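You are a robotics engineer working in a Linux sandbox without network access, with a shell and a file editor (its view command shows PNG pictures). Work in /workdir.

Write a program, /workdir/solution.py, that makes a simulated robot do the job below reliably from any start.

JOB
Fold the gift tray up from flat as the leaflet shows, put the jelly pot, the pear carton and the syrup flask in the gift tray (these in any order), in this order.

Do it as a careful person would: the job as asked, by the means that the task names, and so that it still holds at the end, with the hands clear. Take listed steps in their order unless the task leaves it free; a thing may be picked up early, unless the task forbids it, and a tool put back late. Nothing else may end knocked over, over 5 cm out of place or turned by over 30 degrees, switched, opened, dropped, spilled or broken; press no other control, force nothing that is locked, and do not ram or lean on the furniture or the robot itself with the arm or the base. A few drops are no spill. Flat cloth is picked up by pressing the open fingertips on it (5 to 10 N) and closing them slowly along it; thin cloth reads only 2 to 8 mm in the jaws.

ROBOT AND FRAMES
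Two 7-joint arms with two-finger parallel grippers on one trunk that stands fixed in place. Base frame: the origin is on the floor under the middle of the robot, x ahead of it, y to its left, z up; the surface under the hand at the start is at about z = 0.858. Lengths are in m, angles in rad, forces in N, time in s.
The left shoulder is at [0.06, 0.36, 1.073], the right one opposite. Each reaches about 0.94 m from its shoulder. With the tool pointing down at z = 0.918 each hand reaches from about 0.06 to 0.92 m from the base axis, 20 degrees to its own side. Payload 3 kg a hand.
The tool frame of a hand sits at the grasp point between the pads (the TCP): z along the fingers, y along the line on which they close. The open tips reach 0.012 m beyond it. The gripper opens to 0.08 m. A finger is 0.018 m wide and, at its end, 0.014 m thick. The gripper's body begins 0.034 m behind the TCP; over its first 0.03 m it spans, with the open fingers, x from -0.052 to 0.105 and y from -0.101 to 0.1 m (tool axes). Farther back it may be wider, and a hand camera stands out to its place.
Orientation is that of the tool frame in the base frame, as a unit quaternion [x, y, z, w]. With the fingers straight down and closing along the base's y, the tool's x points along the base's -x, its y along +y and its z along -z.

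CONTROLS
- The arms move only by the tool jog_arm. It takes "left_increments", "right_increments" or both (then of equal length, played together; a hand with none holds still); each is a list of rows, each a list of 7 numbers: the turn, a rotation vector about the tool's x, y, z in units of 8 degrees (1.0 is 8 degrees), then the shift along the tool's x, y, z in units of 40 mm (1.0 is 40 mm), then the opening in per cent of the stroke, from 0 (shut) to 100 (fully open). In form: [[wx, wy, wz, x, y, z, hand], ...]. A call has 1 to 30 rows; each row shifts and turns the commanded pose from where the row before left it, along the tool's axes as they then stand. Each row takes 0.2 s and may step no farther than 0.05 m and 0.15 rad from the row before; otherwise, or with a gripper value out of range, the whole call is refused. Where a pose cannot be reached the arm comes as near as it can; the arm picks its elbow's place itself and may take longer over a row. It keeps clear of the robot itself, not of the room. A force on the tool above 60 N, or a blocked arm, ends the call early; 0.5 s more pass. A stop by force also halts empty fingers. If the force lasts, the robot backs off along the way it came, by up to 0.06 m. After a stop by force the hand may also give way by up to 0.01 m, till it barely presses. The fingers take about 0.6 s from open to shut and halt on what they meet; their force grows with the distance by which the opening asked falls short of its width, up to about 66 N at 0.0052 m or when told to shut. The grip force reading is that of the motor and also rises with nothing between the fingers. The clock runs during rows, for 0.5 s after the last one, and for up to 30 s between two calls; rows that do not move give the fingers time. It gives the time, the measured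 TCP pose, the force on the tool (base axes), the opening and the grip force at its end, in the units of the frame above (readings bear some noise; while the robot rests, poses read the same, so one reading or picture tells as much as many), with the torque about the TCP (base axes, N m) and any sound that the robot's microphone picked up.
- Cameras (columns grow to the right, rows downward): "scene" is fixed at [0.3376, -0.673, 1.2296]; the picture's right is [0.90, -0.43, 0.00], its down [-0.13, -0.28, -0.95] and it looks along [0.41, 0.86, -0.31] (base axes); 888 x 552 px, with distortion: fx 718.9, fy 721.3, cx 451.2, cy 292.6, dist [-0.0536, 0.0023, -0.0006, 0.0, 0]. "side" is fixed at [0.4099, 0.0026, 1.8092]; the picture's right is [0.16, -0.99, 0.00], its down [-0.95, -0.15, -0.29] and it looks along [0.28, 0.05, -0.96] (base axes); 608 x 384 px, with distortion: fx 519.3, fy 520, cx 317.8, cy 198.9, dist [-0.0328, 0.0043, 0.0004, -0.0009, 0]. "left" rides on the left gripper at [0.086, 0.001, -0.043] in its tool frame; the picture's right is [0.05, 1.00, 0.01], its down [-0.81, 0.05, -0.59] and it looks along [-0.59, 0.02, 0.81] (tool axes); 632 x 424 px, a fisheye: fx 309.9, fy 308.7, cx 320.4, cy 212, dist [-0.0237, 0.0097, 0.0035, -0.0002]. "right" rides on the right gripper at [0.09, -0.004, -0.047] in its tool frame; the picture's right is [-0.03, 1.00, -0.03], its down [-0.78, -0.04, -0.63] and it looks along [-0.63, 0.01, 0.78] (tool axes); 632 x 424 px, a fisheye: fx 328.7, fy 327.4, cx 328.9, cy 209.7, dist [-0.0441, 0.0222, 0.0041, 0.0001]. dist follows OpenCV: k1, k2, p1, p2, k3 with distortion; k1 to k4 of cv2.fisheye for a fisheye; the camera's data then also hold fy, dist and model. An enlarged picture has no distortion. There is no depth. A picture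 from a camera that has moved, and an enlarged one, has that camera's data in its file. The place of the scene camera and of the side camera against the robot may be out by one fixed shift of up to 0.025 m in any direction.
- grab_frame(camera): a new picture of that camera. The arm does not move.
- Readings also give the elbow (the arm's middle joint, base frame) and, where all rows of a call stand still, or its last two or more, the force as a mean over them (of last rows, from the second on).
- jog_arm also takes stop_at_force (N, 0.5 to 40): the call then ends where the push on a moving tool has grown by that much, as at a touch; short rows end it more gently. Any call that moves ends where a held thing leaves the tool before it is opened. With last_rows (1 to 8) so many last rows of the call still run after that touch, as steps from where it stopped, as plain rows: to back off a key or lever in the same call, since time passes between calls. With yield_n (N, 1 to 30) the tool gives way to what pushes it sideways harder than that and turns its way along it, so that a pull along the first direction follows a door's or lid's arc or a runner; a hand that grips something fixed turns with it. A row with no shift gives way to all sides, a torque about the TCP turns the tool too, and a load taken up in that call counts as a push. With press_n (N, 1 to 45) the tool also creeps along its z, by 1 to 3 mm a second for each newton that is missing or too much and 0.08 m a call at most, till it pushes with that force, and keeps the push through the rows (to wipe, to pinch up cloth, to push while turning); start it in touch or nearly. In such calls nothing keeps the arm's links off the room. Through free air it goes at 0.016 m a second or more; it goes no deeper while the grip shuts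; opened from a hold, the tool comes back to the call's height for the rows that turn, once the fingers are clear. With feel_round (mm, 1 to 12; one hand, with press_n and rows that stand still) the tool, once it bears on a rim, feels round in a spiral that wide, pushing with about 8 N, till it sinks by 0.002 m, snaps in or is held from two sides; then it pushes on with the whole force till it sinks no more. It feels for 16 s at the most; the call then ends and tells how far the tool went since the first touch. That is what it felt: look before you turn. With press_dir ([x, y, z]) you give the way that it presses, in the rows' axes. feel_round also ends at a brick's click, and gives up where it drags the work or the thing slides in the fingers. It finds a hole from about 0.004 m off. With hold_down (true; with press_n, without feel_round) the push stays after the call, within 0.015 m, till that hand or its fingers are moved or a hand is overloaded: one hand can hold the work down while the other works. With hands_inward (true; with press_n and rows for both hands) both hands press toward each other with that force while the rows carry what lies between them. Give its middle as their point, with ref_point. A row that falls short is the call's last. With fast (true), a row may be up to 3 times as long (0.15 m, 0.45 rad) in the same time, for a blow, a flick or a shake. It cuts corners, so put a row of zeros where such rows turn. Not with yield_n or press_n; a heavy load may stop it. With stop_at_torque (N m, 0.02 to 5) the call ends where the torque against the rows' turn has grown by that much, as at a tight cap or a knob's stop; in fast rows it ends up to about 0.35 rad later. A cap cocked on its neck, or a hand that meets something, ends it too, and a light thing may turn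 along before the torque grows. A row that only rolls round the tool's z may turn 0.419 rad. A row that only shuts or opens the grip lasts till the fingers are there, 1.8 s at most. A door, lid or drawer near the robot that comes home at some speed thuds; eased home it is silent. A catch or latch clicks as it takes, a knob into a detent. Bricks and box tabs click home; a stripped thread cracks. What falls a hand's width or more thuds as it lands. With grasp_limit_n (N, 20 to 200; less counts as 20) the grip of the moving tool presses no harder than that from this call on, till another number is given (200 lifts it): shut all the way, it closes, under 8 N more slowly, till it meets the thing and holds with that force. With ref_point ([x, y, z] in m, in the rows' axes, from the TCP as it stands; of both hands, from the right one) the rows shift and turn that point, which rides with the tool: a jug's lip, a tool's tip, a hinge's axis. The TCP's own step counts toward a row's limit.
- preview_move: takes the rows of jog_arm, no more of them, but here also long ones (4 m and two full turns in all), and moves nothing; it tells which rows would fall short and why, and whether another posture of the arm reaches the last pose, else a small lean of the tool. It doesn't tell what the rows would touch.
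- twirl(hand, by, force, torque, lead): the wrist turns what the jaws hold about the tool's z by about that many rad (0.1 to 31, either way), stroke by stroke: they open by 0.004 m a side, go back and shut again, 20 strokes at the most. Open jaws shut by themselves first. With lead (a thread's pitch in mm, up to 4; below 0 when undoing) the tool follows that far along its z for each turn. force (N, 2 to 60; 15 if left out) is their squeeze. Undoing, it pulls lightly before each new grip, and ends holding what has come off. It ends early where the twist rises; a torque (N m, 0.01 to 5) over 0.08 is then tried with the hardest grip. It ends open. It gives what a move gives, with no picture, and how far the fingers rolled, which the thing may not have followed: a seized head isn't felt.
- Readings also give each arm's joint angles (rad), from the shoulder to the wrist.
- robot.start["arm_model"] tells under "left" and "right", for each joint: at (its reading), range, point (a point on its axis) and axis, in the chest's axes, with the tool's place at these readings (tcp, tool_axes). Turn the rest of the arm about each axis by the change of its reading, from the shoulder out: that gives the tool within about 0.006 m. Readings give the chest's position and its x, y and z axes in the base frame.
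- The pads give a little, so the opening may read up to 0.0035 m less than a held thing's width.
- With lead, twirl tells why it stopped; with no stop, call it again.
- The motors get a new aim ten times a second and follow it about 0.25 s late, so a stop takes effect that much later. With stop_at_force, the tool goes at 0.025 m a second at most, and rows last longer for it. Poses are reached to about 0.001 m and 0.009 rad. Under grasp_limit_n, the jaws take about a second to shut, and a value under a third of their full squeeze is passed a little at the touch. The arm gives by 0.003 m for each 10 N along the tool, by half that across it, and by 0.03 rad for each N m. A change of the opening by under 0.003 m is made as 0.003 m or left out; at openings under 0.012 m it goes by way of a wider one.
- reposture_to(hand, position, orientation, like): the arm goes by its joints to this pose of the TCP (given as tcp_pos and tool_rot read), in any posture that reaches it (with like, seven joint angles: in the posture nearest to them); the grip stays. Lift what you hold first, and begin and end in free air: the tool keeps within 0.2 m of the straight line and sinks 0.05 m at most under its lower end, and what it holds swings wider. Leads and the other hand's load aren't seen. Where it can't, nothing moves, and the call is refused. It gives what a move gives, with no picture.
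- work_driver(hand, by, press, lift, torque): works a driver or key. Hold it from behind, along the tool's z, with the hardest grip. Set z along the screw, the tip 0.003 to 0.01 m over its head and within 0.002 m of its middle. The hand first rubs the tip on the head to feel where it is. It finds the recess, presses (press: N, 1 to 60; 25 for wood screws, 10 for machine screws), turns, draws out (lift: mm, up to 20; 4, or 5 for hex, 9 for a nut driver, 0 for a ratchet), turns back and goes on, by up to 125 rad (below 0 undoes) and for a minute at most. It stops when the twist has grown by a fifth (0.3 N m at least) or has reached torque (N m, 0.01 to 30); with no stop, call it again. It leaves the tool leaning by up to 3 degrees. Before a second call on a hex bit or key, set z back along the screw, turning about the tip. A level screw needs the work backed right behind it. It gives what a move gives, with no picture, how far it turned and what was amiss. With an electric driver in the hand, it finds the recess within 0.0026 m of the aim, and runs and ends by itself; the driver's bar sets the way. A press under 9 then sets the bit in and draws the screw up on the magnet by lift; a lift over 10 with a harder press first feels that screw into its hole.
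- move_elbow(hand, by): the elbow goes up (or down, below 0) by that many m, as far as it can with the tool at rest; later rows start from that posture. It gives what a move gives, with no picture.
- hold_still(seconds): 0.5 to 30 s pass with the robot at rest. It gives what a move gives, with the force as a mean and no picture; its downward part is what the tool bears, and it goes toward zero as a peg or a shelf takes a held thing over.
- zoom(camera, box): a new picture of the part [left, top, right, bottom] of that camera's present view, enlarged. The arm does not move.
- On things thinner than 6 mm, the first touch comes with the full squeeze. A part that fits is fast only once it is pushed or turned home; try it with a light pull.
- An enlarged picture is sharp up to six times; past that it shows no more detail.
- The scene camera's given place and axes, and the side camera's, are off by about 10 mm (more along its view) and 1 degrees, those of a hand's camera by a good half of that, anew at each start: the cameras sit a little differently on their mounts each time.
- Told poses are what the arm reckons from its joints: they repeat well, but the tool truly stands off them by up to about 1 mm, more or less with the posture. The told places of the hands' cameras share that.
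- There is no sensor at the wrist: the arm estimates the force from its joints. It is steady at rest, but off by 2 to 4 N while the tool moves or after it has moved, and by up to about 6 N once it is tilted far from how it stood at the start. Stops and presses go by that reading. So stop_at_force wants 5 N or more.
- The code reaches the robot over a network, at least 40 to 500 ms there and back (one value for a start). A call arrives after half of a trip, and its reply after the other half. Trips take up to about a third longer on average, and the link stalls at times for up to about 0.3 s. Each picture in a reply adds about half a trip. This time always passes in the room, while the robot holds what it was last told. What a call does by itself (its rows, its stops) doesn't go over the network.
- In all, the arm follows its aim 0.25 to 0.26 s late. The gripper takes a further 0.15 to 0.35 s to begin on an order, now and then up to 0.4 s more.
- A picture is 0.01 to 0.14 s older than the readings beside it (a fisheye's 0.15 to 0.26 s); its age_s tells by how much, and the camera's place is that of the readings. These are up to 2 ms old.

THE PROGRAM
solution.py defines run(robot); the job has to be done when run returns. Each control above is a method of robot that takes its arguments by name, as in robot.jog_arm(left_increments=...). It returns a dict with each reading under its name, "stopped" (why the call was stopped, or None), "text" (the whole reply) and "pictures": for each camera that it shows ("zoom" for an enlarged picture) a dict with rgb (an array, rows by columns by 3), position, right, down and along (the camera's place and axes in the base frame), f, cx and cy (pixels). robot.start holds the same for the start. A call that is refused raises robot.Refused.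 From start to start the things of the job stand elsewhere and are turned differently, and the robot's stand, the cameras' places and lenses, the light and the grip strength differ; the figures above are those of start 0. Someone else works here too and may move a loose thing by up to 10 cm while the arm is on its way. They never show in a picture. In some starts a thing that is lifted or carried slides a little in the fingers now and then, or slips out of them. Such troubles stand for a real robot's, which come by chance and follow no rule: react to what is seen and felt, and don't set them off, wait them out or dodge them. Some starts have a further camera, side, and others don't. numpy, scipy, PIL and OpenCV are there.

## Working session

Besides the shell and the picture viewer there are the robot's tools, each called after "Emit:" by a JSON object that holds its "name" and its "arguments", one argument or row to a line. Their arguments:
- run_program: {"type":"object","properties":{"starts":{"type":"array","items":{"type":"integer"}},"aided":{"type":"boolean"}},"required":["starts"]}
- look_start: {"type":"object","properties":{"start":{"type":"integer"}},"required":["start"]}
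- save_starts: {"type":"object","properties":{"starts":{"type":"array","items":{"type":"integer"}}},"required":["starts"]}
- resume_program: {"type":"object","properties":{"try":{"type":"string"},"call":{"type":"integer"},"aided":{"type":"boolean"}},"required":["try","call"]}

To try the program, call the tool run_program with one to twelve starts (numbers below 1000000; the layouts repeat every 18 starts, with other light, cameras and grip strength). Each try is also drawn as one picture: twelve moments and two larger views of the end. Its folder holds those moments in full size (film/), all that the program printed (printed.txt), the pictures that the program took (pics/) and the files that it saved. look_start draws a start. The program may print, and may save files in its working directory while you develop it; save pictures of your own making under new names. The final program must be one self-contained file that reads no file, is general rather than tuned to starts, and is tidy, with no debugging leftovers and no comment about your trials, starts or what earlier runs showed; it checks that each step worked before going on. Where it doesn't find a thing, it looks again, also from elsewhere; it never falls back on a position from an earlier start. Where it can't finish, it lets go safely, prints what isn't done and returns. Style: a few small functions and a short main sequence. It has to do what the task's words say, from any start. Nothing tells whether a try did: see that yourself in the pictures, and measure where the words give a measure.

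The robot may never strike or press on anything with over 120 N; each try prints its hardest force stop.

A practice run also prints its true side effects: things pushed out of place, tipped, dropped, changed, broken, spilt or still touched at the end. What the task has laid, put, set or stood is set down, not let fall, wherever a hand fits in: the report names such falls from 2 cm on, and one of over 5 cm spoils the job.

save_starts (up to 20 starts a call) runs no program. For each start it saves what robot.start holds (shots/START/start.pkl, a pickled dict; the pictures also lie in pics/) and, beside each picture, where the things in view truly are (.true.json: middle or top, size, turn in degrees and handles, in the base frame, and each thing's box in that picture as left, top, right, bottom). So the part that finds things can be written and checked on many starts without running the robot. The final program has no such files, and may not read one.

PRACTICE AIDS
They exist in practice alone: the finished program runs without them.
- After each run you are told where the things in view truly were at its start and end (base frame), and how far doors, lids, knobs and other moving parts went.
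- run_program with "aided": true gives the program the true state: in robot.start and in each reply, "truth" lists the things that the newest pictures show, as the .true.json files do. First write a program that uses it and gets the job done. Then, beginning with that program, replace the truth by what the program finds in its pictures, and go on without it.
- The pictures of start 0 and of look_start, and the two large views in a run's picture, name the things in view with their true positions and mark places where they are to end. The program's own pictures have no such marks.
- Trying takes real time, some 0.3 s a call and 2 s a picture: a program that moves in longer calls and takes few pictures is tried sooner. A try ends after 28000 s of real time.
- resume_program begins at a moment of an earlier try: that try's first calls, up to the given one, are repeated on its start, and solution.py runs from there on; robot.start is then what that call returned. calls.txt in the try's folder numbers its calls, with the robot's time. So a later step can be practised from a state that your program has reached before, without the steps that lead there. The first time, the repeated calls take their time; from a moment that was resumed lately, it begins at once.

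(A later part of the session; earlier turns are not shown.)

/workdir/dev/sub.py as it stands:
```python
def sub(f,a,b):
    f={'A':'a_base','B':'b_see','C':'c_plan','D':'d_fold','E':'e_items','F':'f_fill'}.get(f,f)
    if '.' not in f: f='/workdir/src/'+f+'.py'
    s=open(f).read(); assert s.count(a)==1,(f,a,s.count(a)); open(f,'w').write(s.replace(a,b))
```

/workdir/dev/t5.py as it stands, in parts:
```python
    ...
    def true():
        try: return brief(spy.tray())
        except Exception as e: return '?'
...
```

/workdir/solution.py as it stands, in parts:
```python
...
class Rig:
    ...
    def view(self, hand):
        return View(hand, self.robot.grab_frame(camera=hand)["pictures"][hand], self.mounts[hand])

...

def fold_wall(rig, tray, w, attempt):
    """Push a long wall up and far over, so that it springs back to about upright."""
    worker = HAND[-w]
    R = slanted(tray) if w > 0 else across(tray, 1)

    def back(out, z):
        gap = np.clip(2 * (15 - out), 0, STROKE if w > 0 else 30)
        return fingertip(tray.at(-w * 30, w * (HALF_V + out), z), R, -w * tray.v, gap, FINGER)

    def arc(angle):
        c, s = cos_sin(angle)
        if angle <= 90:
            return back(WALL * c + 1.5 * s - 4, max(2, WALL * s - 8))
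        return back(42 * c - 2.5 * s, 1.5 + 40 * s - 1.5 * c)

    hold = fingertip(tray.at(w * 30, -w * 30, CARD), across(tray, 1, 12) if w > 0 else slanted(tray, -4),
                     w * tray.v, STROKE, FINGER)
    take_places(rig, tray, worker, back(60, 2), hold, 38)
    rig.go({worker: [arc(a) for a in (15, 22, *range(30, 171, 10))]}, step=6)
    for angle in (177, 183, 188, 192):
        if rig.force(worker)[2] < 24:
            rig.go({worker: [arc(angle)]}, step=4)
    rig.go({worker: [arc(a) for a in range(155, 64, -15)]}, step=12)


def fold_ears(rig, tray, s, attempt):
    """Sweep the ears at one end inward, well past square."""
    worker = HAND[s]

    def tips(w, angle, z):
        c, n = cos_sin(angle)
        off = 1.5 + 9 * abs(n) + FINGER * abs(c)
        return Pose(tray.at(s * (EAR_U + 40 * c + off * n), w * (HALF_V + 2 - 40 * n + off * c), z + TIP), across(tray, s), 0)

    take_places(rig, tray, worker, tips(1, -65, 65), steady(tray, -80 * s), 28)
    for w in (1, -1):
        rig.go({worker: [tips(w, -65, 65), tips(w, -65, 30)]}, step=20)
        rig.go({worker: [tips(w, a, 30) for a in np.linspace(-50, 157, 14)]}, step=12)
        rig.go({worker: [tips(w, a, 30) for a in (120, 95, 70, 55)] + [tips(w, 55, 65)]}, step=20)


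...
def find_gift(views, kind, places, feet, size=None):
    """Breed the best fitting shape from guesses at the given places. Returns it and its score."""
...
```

```bash
cd /workdir && cat src/f_fill.py src/g_main.py; cat dev/t1.py dev/t5.py; cat show.sh brief.sh
```

```text
# ---------------------------------------------------------------- filling the tray

SPOTS = [(64, 22), (-64, 22), (0, -22)]     # as (u, v), in the order in which they are filled
HAND_BOXES = [((-30, -101, -300), (30, 101, -34)), ((-52, -45, -300), (105, 45, -30))]
Grip = namedtuple("Grip", "yaw tilt depth play")
Move = namedtuple("Move", "cost gift grip placed final obstacles")


def hull(gift):
    """Points round a gift, ring by ring from its foot to its top."""
    radii, levels = np.transpose(gift.kind.profile or [(1, 0), (1, 1)])
    ring = np.column_stack([*cos_sin(np.arange(0, 360, 15)), np.zeros(24)])
    ring *= gift.length / 2 if gift.kind.profile else [gift.length / 2, gift.width / 2, 0] / abs(ring).max(1, keepdims=True)
    rings = [ring * np.interp(t, levels, radii) + t * gift.height * UP for t in np.linspace(0, 1, 11)]
    return np.concatenate(rings) @ turn(UP, gift.yaw).T + gift[1:4]


def in_tray(tray, gift):
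    return (abs(tray.local(hull(gift))[:, :2]) < [HALF_U, HALF_V + 3]).all()


def span(gift, grip):
    """How wide the gift is between the pads."""
    if gift.kind.profile:
        return gift.length * gift.kind.profile[-1][0]
    return np.abs(cos_sin(grip.yaw - gift.yaw)) @ [gift.width, gift.length]


def around(gift, grip, lift=0):
    """The right hand round the gift's top, a little open."""
    p = np.array([gift.x, gift.y, gift.foot + gift.height + TIP - grip.depth + lift])
    return Pose(p, down(grip.yaw, grip.tilt), min(span(gift, grip) + grip.play, STROKE))


def hand_room(pose, points):
    """How far the hand keeps from those points."""
    local = (points - pose.p) @ pose.R
    fingers = (-12, -pose.gap / 2 - 20, -34), (12, pose.gap / 2 + 20, TIP)
    return min(np.maximum(low - local, local - high).max(1).min() for low, high in [fingers, *HAND_BOXES])


def grip_worth(gift, grip, obstacles):
    """Room and reach to spare, as far as they count; a straight wrist is preferred."""
    pose = around(gift, grip)
    twist = abs(grip.yaw - np.degrees(np.arctan2(*(pose.p - SHOULDER["right"])[1::-1])))
    reach = slack("right", pose.p + 75 * UP, pose.R)
    return min(hand_room(pose, obstacles), 3 * reach, 140 - twist, 15) - twist / 60


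def plan_move(tray, gift, spot, obstacles):
    """The easiest way to take a gift and stand it near a spot in the tray."""
    def room_round(placed):
        return distance.cdist(hull(placed)[:24, :2], obstacles[:, :2]).min()

    obstacles = obstacles[distance.cdist(obstacles, [gift[1:4], tray.at(0, 0, 0)]).min(1) < 260]
    yaws = np.arange(-105, 170, 15) if gift.kind.profile else gift.yaw % 90 + np.arange(-180, 91, 90)
    moves = []
    for tilt, depth in product((0, 12, 25), (24, 17)):
        ease, grip = max((grip_worth(gift, grip, obstacles) - (span(gift, grip) > gift.width + 8), grip)
                         for grip in (Grip(yaw, tilt, depth, 26) for yaw in yaws))
        for du, share, yaw in product((-6, 0, 6), (0, .5, 1), tray.yaw + np.arange(-90, 136, 45 if gift.kind.profile else 90)):
            placed = Gift(gift.kind, *tray.at(spot[0] + du, spot[1] * share, CARD), gift.yaw + yaw - grip.yaw, *gift[5:])
            final = grip._replace(yaw=yaw, play=12)
            eases = ease, grip_worth(placed, final, obstacles), min(room_round(placed), 18) - 3
            worth = min(eases) + sum(eases) / 5 + depth / 2 - tilt / 5 - abs(du) / 50 + share
            moves.append(Move(np.exp(-worth / 4), gift, grip, placed, final, obstacles))
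    return min(moves, key=lambda move: move.cost)


def next_move(tray, table, gifts):
    """The first move of the order that is easiest as a whole."""
    waiting = [gift for gift in gifts.values() if not in_tray(tray, gift)]
    fixed, moves = [edges(tray)[0], table.clutter + 60 * UP, table.clutter + 120 * UP], []
    for gift in waiting:
        move = plan_move(tray, gift, SPOTS[-len(waiting)], np.concatenate(fixed + [hull(g) for g in gifts.values() if g is not gift]))
        later = next_move(tray, table, {**gifts, gift.kind.name: move.placed}).cost if len(waiting) > 1 else 0
        moves.append(move._replace(cost=move.cost + later))
    return min(moves, key=lambda move: move.cost)


def places_near(point, reach, spacing=6):
    ticks = np.arange(-reach, reach + 1, spacing)
    return np.array(list(product(ticks, ticks))) + point[:2]


def nip(rig, pose, width):
    """Close on a soft thing with a few newtons, trying a millimetre narrower each time.

    Jaws that are kept from the opening asked squeeze too hard. But a small change is made as a
    step of 3 mm, which can end on the thing while the opening asked is still clear of it.
    """
    gap = width + 4
    for _ in range(10):
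        rig.go({"right": [pose, pose._replace(gap=gap + 2)]}, grasp_limit_n=200)
        rig.go({"right": [pose._replace(gap=max(rig.pose("right").gap - 2.2, 0))] * 2})
        gap = rig.pose("right").gap
        if rig.reply["right_grasp_force"] > 3.5:
            return


def holding(rig):
    return rig.pose("right").gap > 12 and rig.reply["right_grasp_force"] > 1


def take(rig, gift, grip):
    """Make sure from close by that the gift is still there, and grip it gently. Returns it as seen."""
    over = above("right", around(gift, grip), gift.foot + gift.height + 75)
    rig.hover({"right": over._replace(gap=STROKE)}, rig.aim["right"].p[2], 0)
    seen, score = find_gift([rig.view("right")], gift.kind, places_near(gift[1:3], 60, 4), (gift.foot, gift.foot), gift[5:])
    if np.hypot(seen.x - gift.x, seen.y - gift.y) > 8:
        raise Trouble("it is no longer where it was")
    pose = around(seen, grip)
    rig.go({"right": [around(seen, grip, grip.depth + 25)]})
    rig.settle("right")
    if rig.go({"right": [pose]}, step=5, stop_at_force=7):
        raise Trouble("the hand met something")
    if gift.kind.profile:
        rig.go({"right": [pose._replace(gap=0)] * 3}, grasp_limit_n=20)
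    else:
        nip(rig, pose, span(seen, grip))
    if not holding(rig) or abs(rig.pose("right").gap - span(gift, grip)) > 7:
        raise Trouble("it is not between the fingers")
    return seen


def way_over(gift, grip, placed, final, obstacles):
    """The way up from the gift and over to its new place, no higher than what lies between calls for."""
    line = np.linspace(gift[1:3], placed[1:3], 30)
    aside = distance.cdist(obstacles[:, :2], line).min(1)
    foot = max(obstacles[aside < gift.length, 2].max(initial=gift.foot) + 30,
               obstacles[aside < 130, 2].max(initial=0) + 20 - gift.height + 2 * grip.tilt)
    halfway = gift._replace(x=line[15, 0], y=line[15, 1]), grip._replace(yaw=(grip.yaw + final.yaw) / 2)
    way = [around(gift, grip, 10), *(around(g, how, foot - g.foot) for g, how in ((gift, grip), halfway, (placed, final)))]
    return [above("right", pose, pose.p[2]) for pose in way]


def carry(rig, way, step=25, **options):
    touched = rig.go({"right": [pose._replace(gap=rig.aim["right"].gap) for pose in way]}, step, carrying=True, **options)
    if not holding(rig):
        raise Trouble("it has slipped out")
    return touched


def set_down(rig, placed, grip):
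    """Lower the gift until it is felt to stand where it should, then open the hand."""
    carry(rig, [around(placed, grip, 72)])
    rig.settle("right")
    touched = carry(rig, [around(placed, grip, -22)], step=5, stop_at_force=6)
    if not touched or rig.pose("right").p[2] > around(placed, grip, 30).p[2]:
        raise Trouble("it does not come to stand")
    rig.go({"right": [rig.aim["right"]._replace(gap=around(placed, grip).gap)] * 3})


def move_gift(rig, tray, gift, grip, placed, final, obstacles):
    """Take a gift to the tray, on which the left camera keeps an eye. If that fails, put it back."""
    rig.go({"left": [Pose(tray.at(330, 0, 240), across(tray, 1), STROKE)]})
    gift = take(rig, gift, grip)
    way = way_over(gift, grip, placed, final, obstacles)
    try:
        carry(rig, way)
        now = read_tray([rig.view("left")], tray)
        if np.hypot(now.x - tray.x, now.y - tray.y) > 14:
            raise Trouble("the tray is no longer where it was")
        set_down(rig, placed, final)
    except Trouble:
        if holding(rig):
            carry(rig, [above("right", rig.pose("right"), way[2].p[2]), way[2], way[1]])
            set_down(rig, gift, grip)
        raise


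def survey(rig, tray, table, known):
    """Look at the tray and the board from three sides each; if need be, again from higher up."""
    def over(hand, point, yaw):
        return above(hand, Pose(point - 30 * turn(UP, yaw)[:, 0], down(yaw), 0), tray.z + height)[:2]

    for height, reach, yaws in (265, 210, (90, 0, -80)), (330, 280, (-50, 30, 100)):
        inner, outer = zip(*[rig.look({"left": over("left", tray.at(30, 0, 0), .75 * yaw - 35),
                                       "right": over("right", table.board, yaw)}) for yaw in yaws])
        seen, gifts = read_tray(inner, tray), {}
        for kind in KINDS:
            size = known[kind.name][5:] if known else None
            tries = [find_gift(outer, kind, places_near(table.board, reach), (tray.z + (0 if known else 9), tray.z + 13), size)]
            if known:
                tries.append(find_gift(inner, kind, places_near(seen.at(0, 0, 0), reach - 90), (tray.z, tray.z + 6), size))
            gift, score = max(tries, key=lambda pair: pair[1])
            if score > .15:
                gifts[kind.name] = gift
        if len(gifts) == len(KINDS) and contrast(inner, seen, 2)[0] > .2:
            return seen, gifts
    raise Trouble("the tray or one of the gifts is not to be seen")


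def push_tray(rig, tray, way):
    """Shove the finished tray toward the right arm with both fingers of the left hand."""
    def fingers(u):
        return Pose(tray.at(u, 0, 22 + TIP), across(tray, 1), STROKE)

    rig.go({"right": [Pose(tray.at(-420, 0, 270), along(tray), STROKE)]})
    rig.hover({"left": fingers(150)}, rig.aim["left"].p[2], 0)
    rig.go({"left": [fingers(124 - way), fingers(145 - way)]}, step=5, stop_at_force=12)
    return Tray(*tray.at(-way, 0, 0)[:2], tray.yaw, tray.z, tray.folds)


def fill_tray(rig, tray, table):
    """Bring over one gift after the other, and look at everything anew after each."""
    if tray.y > 200:
        tray = push_tray(rig, tray, tray.y - 180)
    gifts = {}
    for _ in range(10):
        tray, gifts = survey(rig, tray, table, gifts)
        missing = [name for name, gift in gifts.items() if not in_tray(tray, gift)]
        if not missing:
            return
        move = next_move(tray, table, gifts)
        try:
            move_gift(rig, tray, *move[1:])
        except Trouble as trouble:
            print(f"Moving the {move.gift.kind.name} broke off: {trouble}")
            let_go(rig)
    raise Trouble("last seen outside it: " + ", ".join(missing))


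# ---------------------------------------------------------------- the job

def run(robot):
    rig, undone = Rig(robot), "The tray is neither fully folded nor filled"
    try:
        tray, table = bring_blank(rig)
        tray = fold_tray(rig, tray)
        undone = "The tray is folded, but not filled"
        fill_tray(rig, tray, table)
        print("The tray is folded, and the three gifts stand in it.")
    except (Trouble, robot.Refused) as trouble:
        print(f"{undone}: {trouble}.")
        with suppress(Trouble, robot.Refused):
            let_go(rig)
            rig.rise(TABLE + 250)

import pickle
np.set_printoptions(precision=1,suppress=True,linewidth=200)
class Spy:
    """passes calls on, keeps the truth"""
    def __init__(s,robot): s.r=robot; s.T={}; s.start=robot.start; s.Refused=robot.Refused; s.note(robot.start); s.n=0; s.log=[]; globals()['ARM']=robot.start.get('arm_model') or ARM0
    def note(s,r):
        for t in r.get('truth') or []: s.T[t['name']]=t
    def __getattr__(s,n):
        def f(**k):
            r=getattr(s.r,n)(**k); s.note(r); s.n+=1
            if 'left_elbow' in r: s.log.append((*arm_gap(r),s.n,swivel(r),swivel(r,'right')))
            x=' | '.join(l for l in r['text'].split('\n') if not l.startswith(('left_','right_','chest','time','stops so far','hardest press')) and 'joints allow' not in l)
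            if n=='jog_arm' and x: print('   .' if 'as was asked' in x or 'left the tool' in x else '  !',s.n,x[:230],*([max(r['left_ft_force'][2],0),r['right_ft_force'][2]] if 'click' in x else []))
            return r
        return f
    def tray(s,z=None):
        T=s.T; t=T['gift tray']; P=lambda n:1000*np.array(T['gift tray '+n]['pivot'])
        a=np.radians(t['yaw']); u=np.array([np.cos(a),np.sin(a),0]); c=[1000*np.array(t['centre'])]
        try:
            u=u+2*unit(P('right outer wall')-P('left outer wall')); c+=[P(n) for n in ('back wall','front wall','left outer wall','right outer wall')]
        except KeyError: pass
        f=1 if u[1]>0 else -1; u=u*f; c=np.mean(c,0); folds={}
        for n,t2 in T.items():
            if 'now' in t2 and n.startswith('gift tray'):
                e=f if 'right' in n else -f; w=f if 'front' in n else -f
                k=('ear',e,w) if 'ear' in n else ('outer',e) if 'outer' in n else ('top',e) if 'top' in n else ('inner',e) if 'inner' in n else ('wall',w)
                folds[k]=t2['now']
        return Tray(c[0],c[1],np.degrees(np.arctan2(-u[0],u[1])),c[2]-1.5 if z is None else z,folds)
def brief(t):
    a=lambda *k:'%.0f'%t.angle(*k)
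    return f"({t.x:.1f} {t.y:.1f} {t.yaw:.1f} z{t.z:.1f}) w {a('wall',1)},{a('wall',-1)}"+''.join(f" {'LR'[s<0]} e{a('ear',s,1)},{a('ear',s,-1)} {a('outer',s)}/{a('top',s)}/{a('inner',s)}" for s in (1,-1))
def chatty(rig,spy,split=0):
    go=rig.go
    def one(paths,*a,**k):
        r=go(paths,*a,**k); t=spy.tray()
        print('    ',spy.n,*[f"{h[0]}{t.local(rig.pose(h).p)} F{rig.force(h)@np.c_[t.u,t.v,UP]} g{rig.pose(h).gap:.0f}" for h in HAND.values()],brief(t)); return r
    def go2(paths,*a,**k):
        if split and len(paths)==1:
            (h,p),=paths.items()
            for i in range(0,len(p),split): r=one({h:p[i:i+split]},*a,**k)
            return r
        return one(paths,*a,**k)
    rig.go=go2
def endlog(rig,spy,s,split=1):
    go=rig.go; h=HAND[s]
    def one(paths,*a,**k):
        r=go(paths,*a,**k); t=spy.tray(); q=rig.pose(h); p=t.local(q.p); F=rig.force(h)@np.c_[s*t.u,t.v,UP]; A=lambda *k:'%.1f'%t.angle(*k)
        print(f"E{spy.n} {s*p[0]-q.gap/2:.0f}..{s*p[0]+q.gap/2:.0f} z{p[2]-12:.1f} F{F[0]:.0f},{F[1]:.0f},{F[2]:.0f} g{q.gap:.1f}/{rig.reply[h+'_grasp_force']:.0f} e{A('ear',s,1)},{A('ear',s,-1)} {A('outer',s)}/{A('top',s)}/{A('inner',s)} H{rig.force(other(h))@np.c_[s*t.u,UP]} tilt{np.degrees(q.R[:,2]@np.c_[s*t.u,t.v])} yaw{np.degrees(q.R[:,1]@t.v):.1f}"); return r
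    def go2(paths,*a,**k):
        if split and list(paths)==[h]:
            p=paths[h]; i=0
            while i<len(p):
                j=i+1
                while j<len(p) and np.allclose(p[j].p,p[i].p) and p[j].gap==p[i].gap: j+=1
                r=one({h:p[i:j]},*a,**k); i=j
                if r: break
            return r
        return one(paths,*a,**k)
    rig.go=go2
    return go
def arms(r):
    o=[]
    for h in ('left','right'):
        R=Rotation.from_quat(r[h+'_tool_rot']).as_matrix(); e=1000*np.array(r[h+'_elbow']); w=1000*np.array(r[h+'_tcp_pos'])-207*R[:,2]; d=w-e; s=w-SHOULDER[h]
        o.append('%s e%s az%.0f(%.0f) q%s'%(h[0],e.round().astype(int),np.degrees(np.arctan2(d[1],d[0])),np.degrees(np.arctan2(s[1],s[0])),np.degrees(r[h+'_joint angles']).round().astype(int)))
    return ' '.join(o)
def balls(r,h):
    R=Rotation.from_quat(r[h+'_tool_rot']).as_matrix(); z=R[:,2]; p=1000*np.array(r[h+'_tcp_pos']); m=ARM[h]; Q=np.eye(3); X=[]
    for i in range(7): X.append(Q@m['axis'][i]); Q=Q@Rotation.from_rotvec(np.array(m['axis'][i])*(r[h+'_joint angles'][i]-m['at'][i])).as_matrix()
    f=X[4]*np.sign(X[4]@(p-207*z-1000*np.array(r[h+'_elbow']))); d=unit(f-z*(f@z)); W=p-207*z-88*d; a=np.cross(z,d)*(1 if h=='left' else -1)
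    B=[]
    for n,A,C,rad in (('bulge',W+40*a,W+85*a,50),('strut',W+85*a,W+70*a-200*f,30),('l6',W-10*a,W+20*a,50),('l7',p-130*z,p-245*z,46),('fore',W-200*f,W-330*f,60)):
        B+=[(n,A+t*(C-A),rad) for t in np.linspace(0,1,8)]
    return B
def arm_gap(r):
    L,Rr=balls(r,'left'),balls(r,'right'); D=distance.cdist([b[1] for b in L],[b[1] for b in Rr])-np.add.outer([b[2] for b in L],[b[2] for b in Rr])
    i,j=np.unravel_index(D.argmin(),D.shape); return round(D.min()),L[i][0],Rr[j][0]
def swivel(r,h='left'):
    R=Rotation.from_quat(r[h+'_tool_rot']).as_matrix(); w=1000*np.array(r[h+'_tcp_pos'])-207*R[:,2]-SHOULDER[h]
    return round((1000*np.array(r[h+'_elbow'])-SHOULDER[h])@unit(np.cross(UP,w))*(1 if h=='left' else -1))
ARM0={'left': {'axis': [[0.0, 0.0, -1.0], [0.3539, 0.9353, 0.0], [0.1789, -0.0677, -0.9815], [0.4451, 0.8953, 0.0194], [-0.8634, 0.4233, 0.2746], [0.4402, 0.8979, -0.0001], [-0.0002, 0.0002, 1.0]], 'at': [0.36181, -0.19251, 0.10158, 2.04046, 0.02025, 1.29242, 0.45588]}, 'right': {'axis': [[0.0, 0.0, 1.0], [-0.096, 0.9954, 0.0], [-0.3154, -0.0304, 0.9485], [-0.1741, 0.9844, -0.0263], [0.9622, 0.1643, -0.2173], [-0.1683, 0.9857, 0.0001], [0.0012, 0.0003, -1.0]], 'at': [0.09617, -0.32254, 0.08308, 2.11132, 0.02705, 1.35054, 0.16842]}}

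import time
STAGE='fold'
def logged(spy):
    g=globals(); LOG=[]
    def keep(tag,views,*extra):
        LOG.append((tag,spy.n,[(v.hand,{k:(cv2.imencode('.png',np.asarray(x))[1] if k=='rgb' else x) for k,x in v.lens.items()}) for v in views],dict(spy.T),{h:m.copy() for h,m in spy.rig.mounts.items()},extra))
        pickle.dump(LOG,open('log.pkl','wb'))
    def true():
        try: return brief(spy.tray())
        except Exception as e: return '?'
    def wrap(name,after):
        f=g[name]
        def w(*a,**k):
            t=time.process_time(); r=f(*a,**k); after(r,time.process_time()-t,*a,**k); return r
        w.__name__=name; g[name]=w
    tt=lambda t:(t.x,t.y,t.yaw,t.z,t.folds)
    last={}
    def a1(r,dt,views,tray,creases=()):
        if last.get('n')!=spy.n: keep('read',views,tt(tray),list(creases))
        last.update(n=spy.n,views=views)
        if len(views)==1: print(spy.n,' recheck %.1f %.1f c%.2f'%(r.x-tray.x,r.y-tray.y,contrast(views,r,2)[0]))
    wrap('read_tray',a1)
    def told(r,name):
        q=spy.tray(); print(spy.n,name,'err',np.array([r.x-q.x,r.y-q.y,r.yaw-q.yaw]),'c%.2f'%contrast(last['views'],r,2)[0],true()); print('        read',brief(r)); print('  gap',name,*min(spy.log),'| L',min(x[4] for x in spy.log),max(x[4] for x in spy.log),'R',min(x[5] for x in spy.log),max(x[5] for x in spy.log)); spy.log.clear()
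    wrap('try_step',lambda r,dt,rig,tray,step,*a:told(r,step.__name__))
    wrap('survey',lambda r,dt,*a:told(r[0],'survey'))
    def a2(r,dt,rig):
        keep('find',r[1]); print(spy.n,'find',brief(r[0])); print('   true',true())
    wrap('find_blank',a2)
    wrap('choose_place',lambda r,dt,*a:print(spy.n,'place',brief(r)))
    wrap('slide_blank',lambda r,dt,*a:print(spy.n,'slid z %.1f'%r,true()))
    wrap('calibrate',lambda r,dt,*a:print(spy.n,'calib',brief(r[0]),r[1],'true',true(),*spy.rig.mounts.values()))
    def a3(r,dt,views,kind,places,feet,size=None):
        if len(views)==1 or kind is KINDS[0]: keep('gift',views,kind.name,places.mean(0),feet,size)
        g,sc=r; q=spy.T[kind.name]; d=np.array([g.x,g.y,g.foot,g.foot+g.height,g.length])-1000*np.array([*q['centre'][:2],*q['foot_top_z'],q['size'][0]])
        print(spy.n,' gift',kind.name,len(views),'%.2f'%sc,d.round().astype(int),'' if kind.profile else 'y%.0f'%((g.yaw-q['yaw']+90)%180-90))
    wrap('find_gift',a3)
    wrap('take',lambda r,dt,rig,gift,grip:print(spy.n,'took',gift.kind.name,np.array(grip),'gap %.1f/%.1f'%(rig.pose('right').gap,span(gift,grip)),rig.reply['right_grasp_force']))
    wrap('set_down',lambda r,dt,rig,g,grip:print(spy.n,'set',rig.pose('right').p-around(g,grip).p,rig.force('right')))
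    wrap('press_home',lambda r,dt,rig,t,s,p,f:p==13 or print(spy.n,'press',p,rig.clicks,'z%.1f'%(t.local(rig.pose(HAND[s]).p)[2]-TIP),'g%.1f'%rig.pose(HAND[s]).gap,rig.reply[HAND[s]+'_grasp_force']))
    wrap('take_places',lambda r,dt,rig,t,w,st,hold,f:print(' hold',spy.n,f,rig.aim[other(w)].p-hold.p,rig.force(other(w))))
    return keep,wrap
real_run=run
def run(robot):
    spy=Spy(robot); keep,wrap=logged(spy); R=Rig
    def mk(r): spy.rig=R(r); return spy.rig
    globals()['Rig']=mk; st={}
    wrap('bring_blank',lambda r,*a:st.update(table=r[1]))
    def folded(r,*a):
        print('FOLDED',spy.n); pickle.dump((vars(r),tuple(st['table']),spy.rig.mounts),open('state.pkl','wb'))
    wrap('fold_tray',folded)
    try: real_run(spy)
    finally: print(' '*3000+'.')
#!/bin/bash
# show.sh N [pattern]: key lines of the last N runs
for d in $(ls -d runs/* | tail -${1:-1}); do echo "== $d"; grep -v '^ *\.\?$' $d/printed.txt | grep -E "${2:-^[^ ]|^  !}" | sed 's/ *$//; s/  */ /g; s/\[ /[/g; s/ [LR] e-\?0,-\?0 -\?0\/-\?0\/-\?0//g' | cut -c1-${3:-230}; done
#!/bin/bash
./show.sh $1 '^[^ ]|^  !' ${2:-150} | python3 -c "
import sys,re
out=[];sc={}
def flush():
    global sc
    if sc: print('   ',' | '.join(k+' '+','.join(v) for k,v in sc.items()))
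    sc={}
for l in sys.stdin:
    l=l.rstrip(); w=l.split()
    if len(w)>2 and w[1]=='gift':
        e=[int(x) for x in re.search(r'\[(.*)\]',l)[1].split()]; d=max(abs(e[0]),abs(e[1]))
        sc.setdefault(w[3],[]).append(('('+w[5][1:]+')') if d>25 else w[5][1:]+('' if d<=3 and abs(e[3])<=5 else str(e))); continue
    flush()
    if len(w)>1 and w[1] in('find','slid','calib','survey'): continue
    if len(w)>2 and w[2]=='err':
        e=max(abs(float(x)) for x in re.search(r'\[(.*?)\]',l)[1].split()); print(w[0],w[1][:6]+('' if e<1.8 else '!%.1f'%e),end='; '); continue
    l=l.replace('heard: click, click','CLICK').replace('(the readings are from after the stop)','').replace('out of reach, approached as far as the arm can','OOR').replace('; the commanded pose is now the measured one','')
    print(l,end='; ' if len(w)>1 and (w[1] in ('took','recheck','place') or 'CLICK' in l) else '\n')
flush()
"
```

```bash
cd /workdir && ls runs | tail -4; ./show.sh 1 '^[^ ]|^  !|true' 260 | head -40
```

```text
116_start16
117_start12
117_start14
117_start16
== runs/117_start16
10 find (595.2 167.7 -1.0 z860.0) w 0,0
 true (594.0 168.0 -1.0 z863.5) w 0,0
10 place (490.0 140.0 -10.0 z860.0) w 0,0
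15 slid z 863.9 (509.2 148.8 -7.3 z863.5) w 0,-0
26 calib (508.9 148.5 -7.6 z863.9) w 0,0 True true (509.2 148.6 -7.2 z863.5) w 0,-0 [-0.7 0.2 -12.1 -0. -0.1 -0. ] [1.2 -0.4 6. 0. -0.3 0.5]
36 find (508.8 148.1 -7.4 z860.0) w 0,0
 true (509.2 148.6 -7.2 z863.5) w 0,-0
36 place (490.0 140.0 -5.0 z860.0) w 0,0
41 slid z 863.5 (495.0 139.0 -6.0 z863.5) w 0,-0
52 calib (494.4 138.9 -6.4 z863.5) w 0,0 True true (495.0 139.0 -6.0 z863.5) w 0,-0 [-0.8 -0.2 -12.1 -0. -0. -0.1] [0.9 -0.7 6.3 0. -0.3 0.5]
72 crease_wall err [-1.1 -0.5 -0.1] c0.64 (495.0 140.6 -6.1 z863.5) w 7,1 L e1,0 0/0/0 R e1,0 0/-0/0
90 crease_wall err [-0.8 -0.4 -0.1] c0.63 (498.8 141.2 -5.9 z863.5) w 15,1 L e1,-0 0/0/0 R e1,0 0/-0/0
107 crease_wall err [-0.8 -0.3 -0.2] c0.62 (495.0 141.8 -6.1 z863.5) w 19,13 L e1,1 1/-0/0 R e1,1 1/-0/0
124 fold_wall err [-0.6 -0.2 -0.1] c0.63 (500.8 139.8 -6.9 z863.5) w 17,87 L e1,-38 0/-0/0 R e1,-38 0/-0/0
140 fold_wall err [-0.8 -0.8 -0.1] c0.61 (501.8 138.4 -7.2 z863.5) w 90,87 L e-39,-38 0/-0/0 R e-36,-38 0/-0/0
160 fold_ears err [-0.5 0.2 -0.4] c0.57 (503.0 137.6 -7.1 z863.5) w 84,82 L e80,81 0/-0/0 R e-36,-38 0/-0/0
176 fold_ears err [-0.2 -0. -0.1] c0.51 (504.8 137.0 -7.4 z863.5) w 84,82 L e80,81 0/-0/0 R e82,79 0/-0/0
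197 raise_end err [-0.2 0.2 -0.1] c0.52 (508.0 137.0 -7.8 z863.5) w 84,82 L e80,81 34/1/36 R e82,79 0/-0/0
 ! 214 heard: click, click 29.4 9.6
215 press 8.5 2 z6.5 g9.8 7.1
229 lock_end err [-0.7 0. -0.2] c0.46 (509.0 138.0 -7.8 z863.5) w 88,88 L e90,90 89/89/90 R e82,79 0/-0/0
246 raise_end err [-0.5 -0.1 0. ] c0.46 (510.0 138.0 -7.8 z863.5) w 88,88 L e90,90 89/89/90 R e82,79 12/-0/40
263 raise_end err [-0.6 0.7 0.1] c0.43 (511.0 136.0 -7.8 z863.5) w 88,88 L e90,90 89/89/90 R e85,85 44/2/40
 ! 280 heard: click, click 13.4 33.0
281 press 8.5 2 z6.1 g10.1 7.5
297 lock_end err [0.2 -0.3 0. ] c0.40 (512.6 134.6 -7.7 z863.5) w 88,89 L e90,90 89/89/90 R e90,90 89/88/92
FOLDED 297
307 gift jelly pot 3 0.33 [-2 0 -1 -2 2]
307 gift pear carton 3 0.35 [0 1 1 0 0] y0
307 gift syrup flask 3 0.33 [0 0 1 -1 2]
307 survey err [-0.4 -0.4 -0.1] c0.33 (513.0 134.2 -7.7 z863.5) w 89,89 L e90,90 89/89/90 R e90,90 89/88/92
310 gift pear carton 1 0.27 [0 1 1 0 0] y-0
328 took pear carton [-15.9 12. 24. 26. ] gap 40.6/40.5 3.6
330 recheck -1.1 -2.4 c0.21
333 set [0.7 -0.2 -2.5] [1.4 -0.9 0.7]
343 gift jelly pot 3 0.33 [-2 0 -1 -2 2]
343 gift jelly pot 3 0.13 [-117 379 -8 -9 2]
343 gift pear carton 3 0.18 [137 -537 -3 -3 0] y87
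343 gift pear carton 3 0.35 [0 -1 -1 0 0] y0
```

```bash
cd /workdir && for d in runs/111* runs/112* runs/113* runs/114* runs/116* runs/117*; do echo == $d; grep -E "^[0-9]+ (find|place|slid) " $d/printed.txt | cut -c1-60; done; sed -n 10,17p runs/117_start16/calls.txt | cut -c1-400; ls runs/117_start16 runs/117_start16/film
```

```text
== runs/111_start11
9 find (666.6 234.5 -17.3 z860.0) w 0,0 L e0,0 0/0/0 R e0,0 
9 place (490.0 220.0 5.0 z860.0) w 0,0 L e0,0 0/0/0 R e0,0 0
22 find (666.4 234.3 -17.3 z860.0) w 0,0 L e0,0 0/0/0 R e0,0
22 place (490.0 220.0 5.0 z860.0) w 0,0 L e0,0 0/0/0 R e0,0 
27 slid z 855.4 (498.6 220.2 3.2 z855.5) w 0,-0 L e0,0 -0/0/
== runs/111_start12
9 find (664.6 200.2 -49.7 z860.0) w 0,0 L e0,0 0/0/0 R e0,0 
9 place (515.0 300.0 -10.0 z860.0) w 0,0 L e0,0 0/0/0 R e0,0
22 find (664.6 200.4 -49.7 z860.0) w 0,0 L e0,0 0/0/0 R e0,0
22 place (515.0 300.0 -10.0 z860.0) w 0,0 L e0,0 0/0/0 R e0,
35 find (664.3 200.2 -49.6 z860.0) w 0,0 L e0,0 0/0/0 R e0,0
35 place (515.0 300.0 -10.0 z860.0) w 0,0 L e0,0 0/0/0 R e0,
48 find (664.6 200.3 -49.8 z860.0) w 0,0 L e0,0 0/0/0 R e0,0
48 place (515.0 300.0 -10.0 z860.0) w 0,0 L e0,0 0/0/0 R e0,
== runs/111_start13
9 find (593.2 121.2 38.9 z860.0) w 0,0 L e0,0 0/0/0 R e0,0 0
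9 place (490.0 150.0 0.0 z860.0) w 0,0 L e0,0 0/0/0 R e0,0 0
14 slid z 869.8 (495.8 150.0 2.0 z869.5) w 0,-0 L e0,0 0/-0/
== runs/111_start14
10 find (598.4 204.3 -14.1 z860.0) w 0,0 L e0,0 0/0/0 R e0,0
10 place (500.0 290.0 -5.0 z860.0) w 0,0 L e0,0 0/0/0 R e0,0
15 slid z 850.2 (508.4 288.6 -3.2 z850.5) w 0,-0 L e0,0 -0/-
== runs/111_start15
10 find (577.8 205.2 -8.3 z860.0) w 0,0 L e0,0 0/0/0 R e0,0 
10 place (500.0 230.0 0.0 z860.0) w 0,0 L e0,0 0/0/0 R e0,0 
15 slid z 852.9 (506.4 228.2 0.2 z852.5) w 0,-0 L e0,0 -0/-0
== runs/111_start16
10 find (595.2 167.7 -1.0 z860.0) w 0,0 L e0,0 0/0/0 R e0,0 
10 place (490.0 140.0 -10.0 z860.0) w 0,0 L e0,0 0/0/0 R e0,
15 slid z 863.4 (498.0 140.0 -8.8 z863.5) w -0,0 L e-0,0 -0/
== runs/111_start9
10 find (540.9 284.6 -43.9 z860.0) w 0,0 L e0,0 0/0/0 R e0,0
10 place (500.0 310.0 -10.0 z860.0) w 0,0 L e0,0 0/0/0 R e0,
15 slid z 861.7 (499.6 309.0 -11.3 z861.5) w 0,0 L e0,0 -0/0
== runs/112_start14
== runs/113_start14
== runs/114_start14
== runs/116_start16
== runs/117_start12
9 find (664.4 200.1 -49.6 z860.0) w 0,0 L e0,0 0/0/0 R e0,0 
9 place (515.0 300.0 -10.0 z860.0) w 0,0 L e0,0 0/0/0 R e0,0
14 slid z 867.2 (526.0 300.4 -7.7 z866.5) w 0,-0 L e-0,0 -0/
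== runs/117_start14
10 find (598.5 204.3 -14.0 z860.0) w 0,0 L e0,0 0/0/0 R e0,0
10 place (500.0 290.0 -5.0 z860.0) w 0,0 L e0,0 0/0/0 R e0,0
15 slid z 850.6 (508.6 289.0 -3.2 z850.5) w 0,-0 L e0,0 -0/-
== runs/117_start16
10 find (595.2 167.7 -1.0 z860.0) w 0,0 L e0,0 0/0/0 R e0,0 
10 place (490.0 140.0 -10.0 z860.0) w 0,0 L e0,0 0/0/0 R e0,
15 slid z 863.9 (509.2 148.8 -7.3 z863.5) w 0,-0 L e-0,0 -0/
36 find (508.8 148.1 -7.4 z860.0) w 0,0 L e0,0 0/0/0 R e0,0 
36 place (490.0 140.0 -5.0 z860.0) w 0,0 L e0,0 0/0/0 R e0,0
41 slid z 863.5 (495.0 139.0 -6.0 z863.5) w 0,-0 L e-0,0 -0/
10 13.6 s grab_frame
11 21.9 s jog_arm
12 24.1 s jog_arm
13 26.3 s jog_arm
14 28.1 s jog_arm
15 31.8 s jog_arm
16 34.1 s jog_arm
17 38.0 s jog_arm
runs/117_start16:
calls.txt
film
film.png
log.pkl
pics
printed.txt
solution.py
state.pkl

runs/117_start16/film:
00_0s.png
01_28s.png
02_75s.png
03_101s.png
04_130s.png
05_185s.png
06_237s.png
07_335s.png
08_415s.png
09_518s.png
10_723s.png
11_778s.png
```

View /workdir/runs/117_start16/film/01_28s.png

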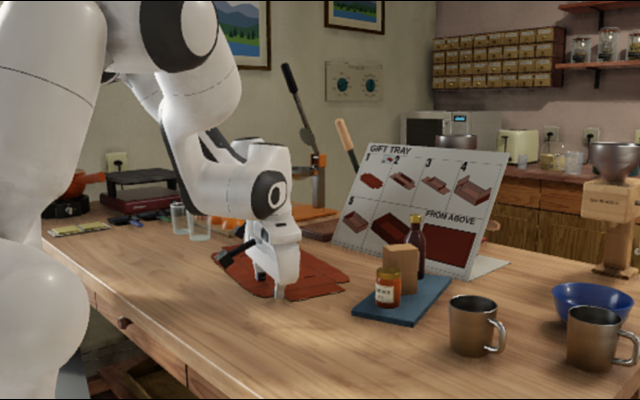

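```bash
cd /workdir && cat src/*.py > /tmp/final.py && python3 - <<'E'
import ast,re,collections
s=open('/tmp/final.py').read(); t=ast.parse(s)
names=collections.Counter(re.findall(r'[A-Za-z_][A-Za-z_0-9]*',s))
for n in ast.walk(t):
    if isinstance(n,(ast.FunctionDef,ast.ClassDef)) and names[n.name]<2: print('unused def',n.name)
    if isinstance(n,ast.FunctionDef):
        used={x.id for x in ast.walk(n) if isinstance(x,ast.Name) and isinstance(x.ctx,ast.Load)}
        st={x.id for x in ast.walk(n) if isinstance(x,ast.Name) and isinstance(x.ctx,ast.Store)}|{a.arg for a in n.args.args}
        u=st-used-{'_','self'}
        if u: print(n.name,'unused',u)
for n in t.body:
    if isinstance(n,ast.Assign):
        for x in ast.walk(n.targets[0]):
            if isinstance(x,ast.Name) and names[x.id]<2: print('unused const',x.id)
    if isinstance(n,(ast.Import,ast.ImportFrom)):
        for a in n.names:
            if names[a.asname or a.name]<2: print('unused import',a.name)
print(max(map(len,s.split('\n'))), len(s.split('\n')))
E
ls shots | sort -n | tr '\n' ' '; ls shots/0/pics; python3 - <<'E'
import json,cv2,numpy as np,glob
ims=[]
for k in range(18):
    f=glob.glob(f'/workdir/shots/{k}/pics/*scene.png')[0]
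    T=json.load(open(f[:-4]+'.true.json'))
    L=T if isinstance(T,list) else T.get('things') or list(T.values())[0]
    b=[t for t in L if 'leaflet' in t['name']]
    im=cv2.imread(f)
    if b:
        bx=[v for kk,v in b[0].items() if 'box' in kk][0]
        l,t,r,bo=[max(0,int(x)) for x in bx]; im=im[t:bo,l:r]
    ims.append(cv2.resize(im,(300,220),interpolation=cv2.INTER_CUBIC))
cv2.imwrite('/workdir/v/leaf.png',np.vstack([np.hstack(ims[i:i+6]) for i in (0,6,12)]))
E
```

```text
fold_wall unused {'attempt'}
fold_ears unused {'attempt'}
take unused {'score'}
unused def run
136 1092
0 1 2 3 4 5 6 7 8 9 10 11 12 13 14 15 16 17 18 19 20 21 22 23 24 25 26 27 28 29 30 31 32 33 34 35 000_left.json
000_left.png
000_left.true.json
000_right.json
000_right.png
000_right.true.json
000_scene.json
000_scene.png
000_scene.true.json
000_side.json
000_side.png
000_side.true.json
```

View /workdir/v/leaf.png

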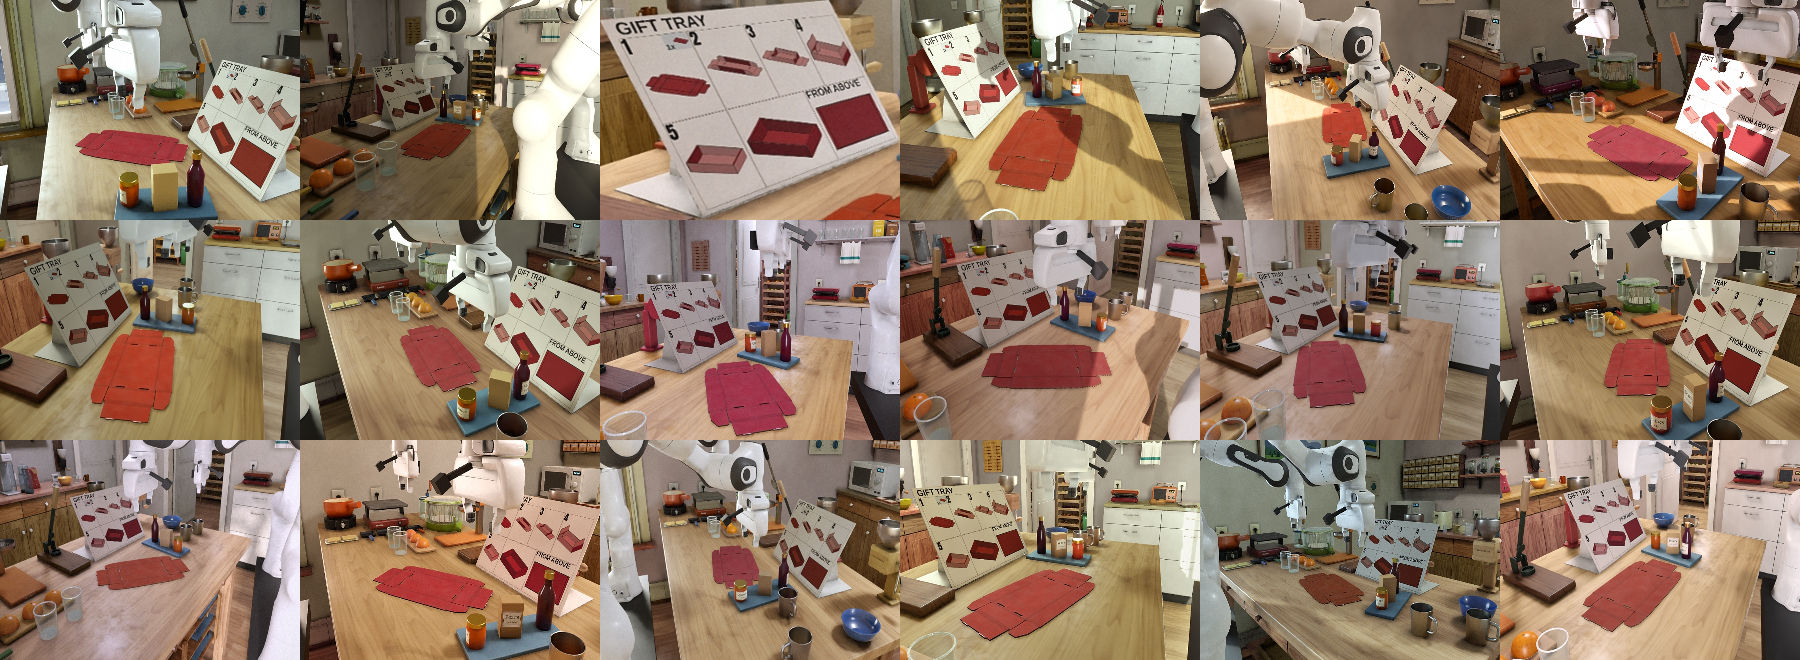

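```bash
cd /workdir && python3 - <<'E'
exec(open('/workdir/dev/sub.py').read())
sub('F','seen, score = find_gift([rig.view("right")]','seen, _ = find_gift([rig.view("right")]')
sub('D','def fold_wall(rig, tray, w, attempt):','def fold_wall(rig, tray, w, _attempt):')
sub('D','def fold_ears(rig, tray, s, attempt):','def fold_ears(rig, tray, s, _attempt):')
E
cat src/*.py > solution.py && python3 -c "import solution"
```

```text
(no output)
```

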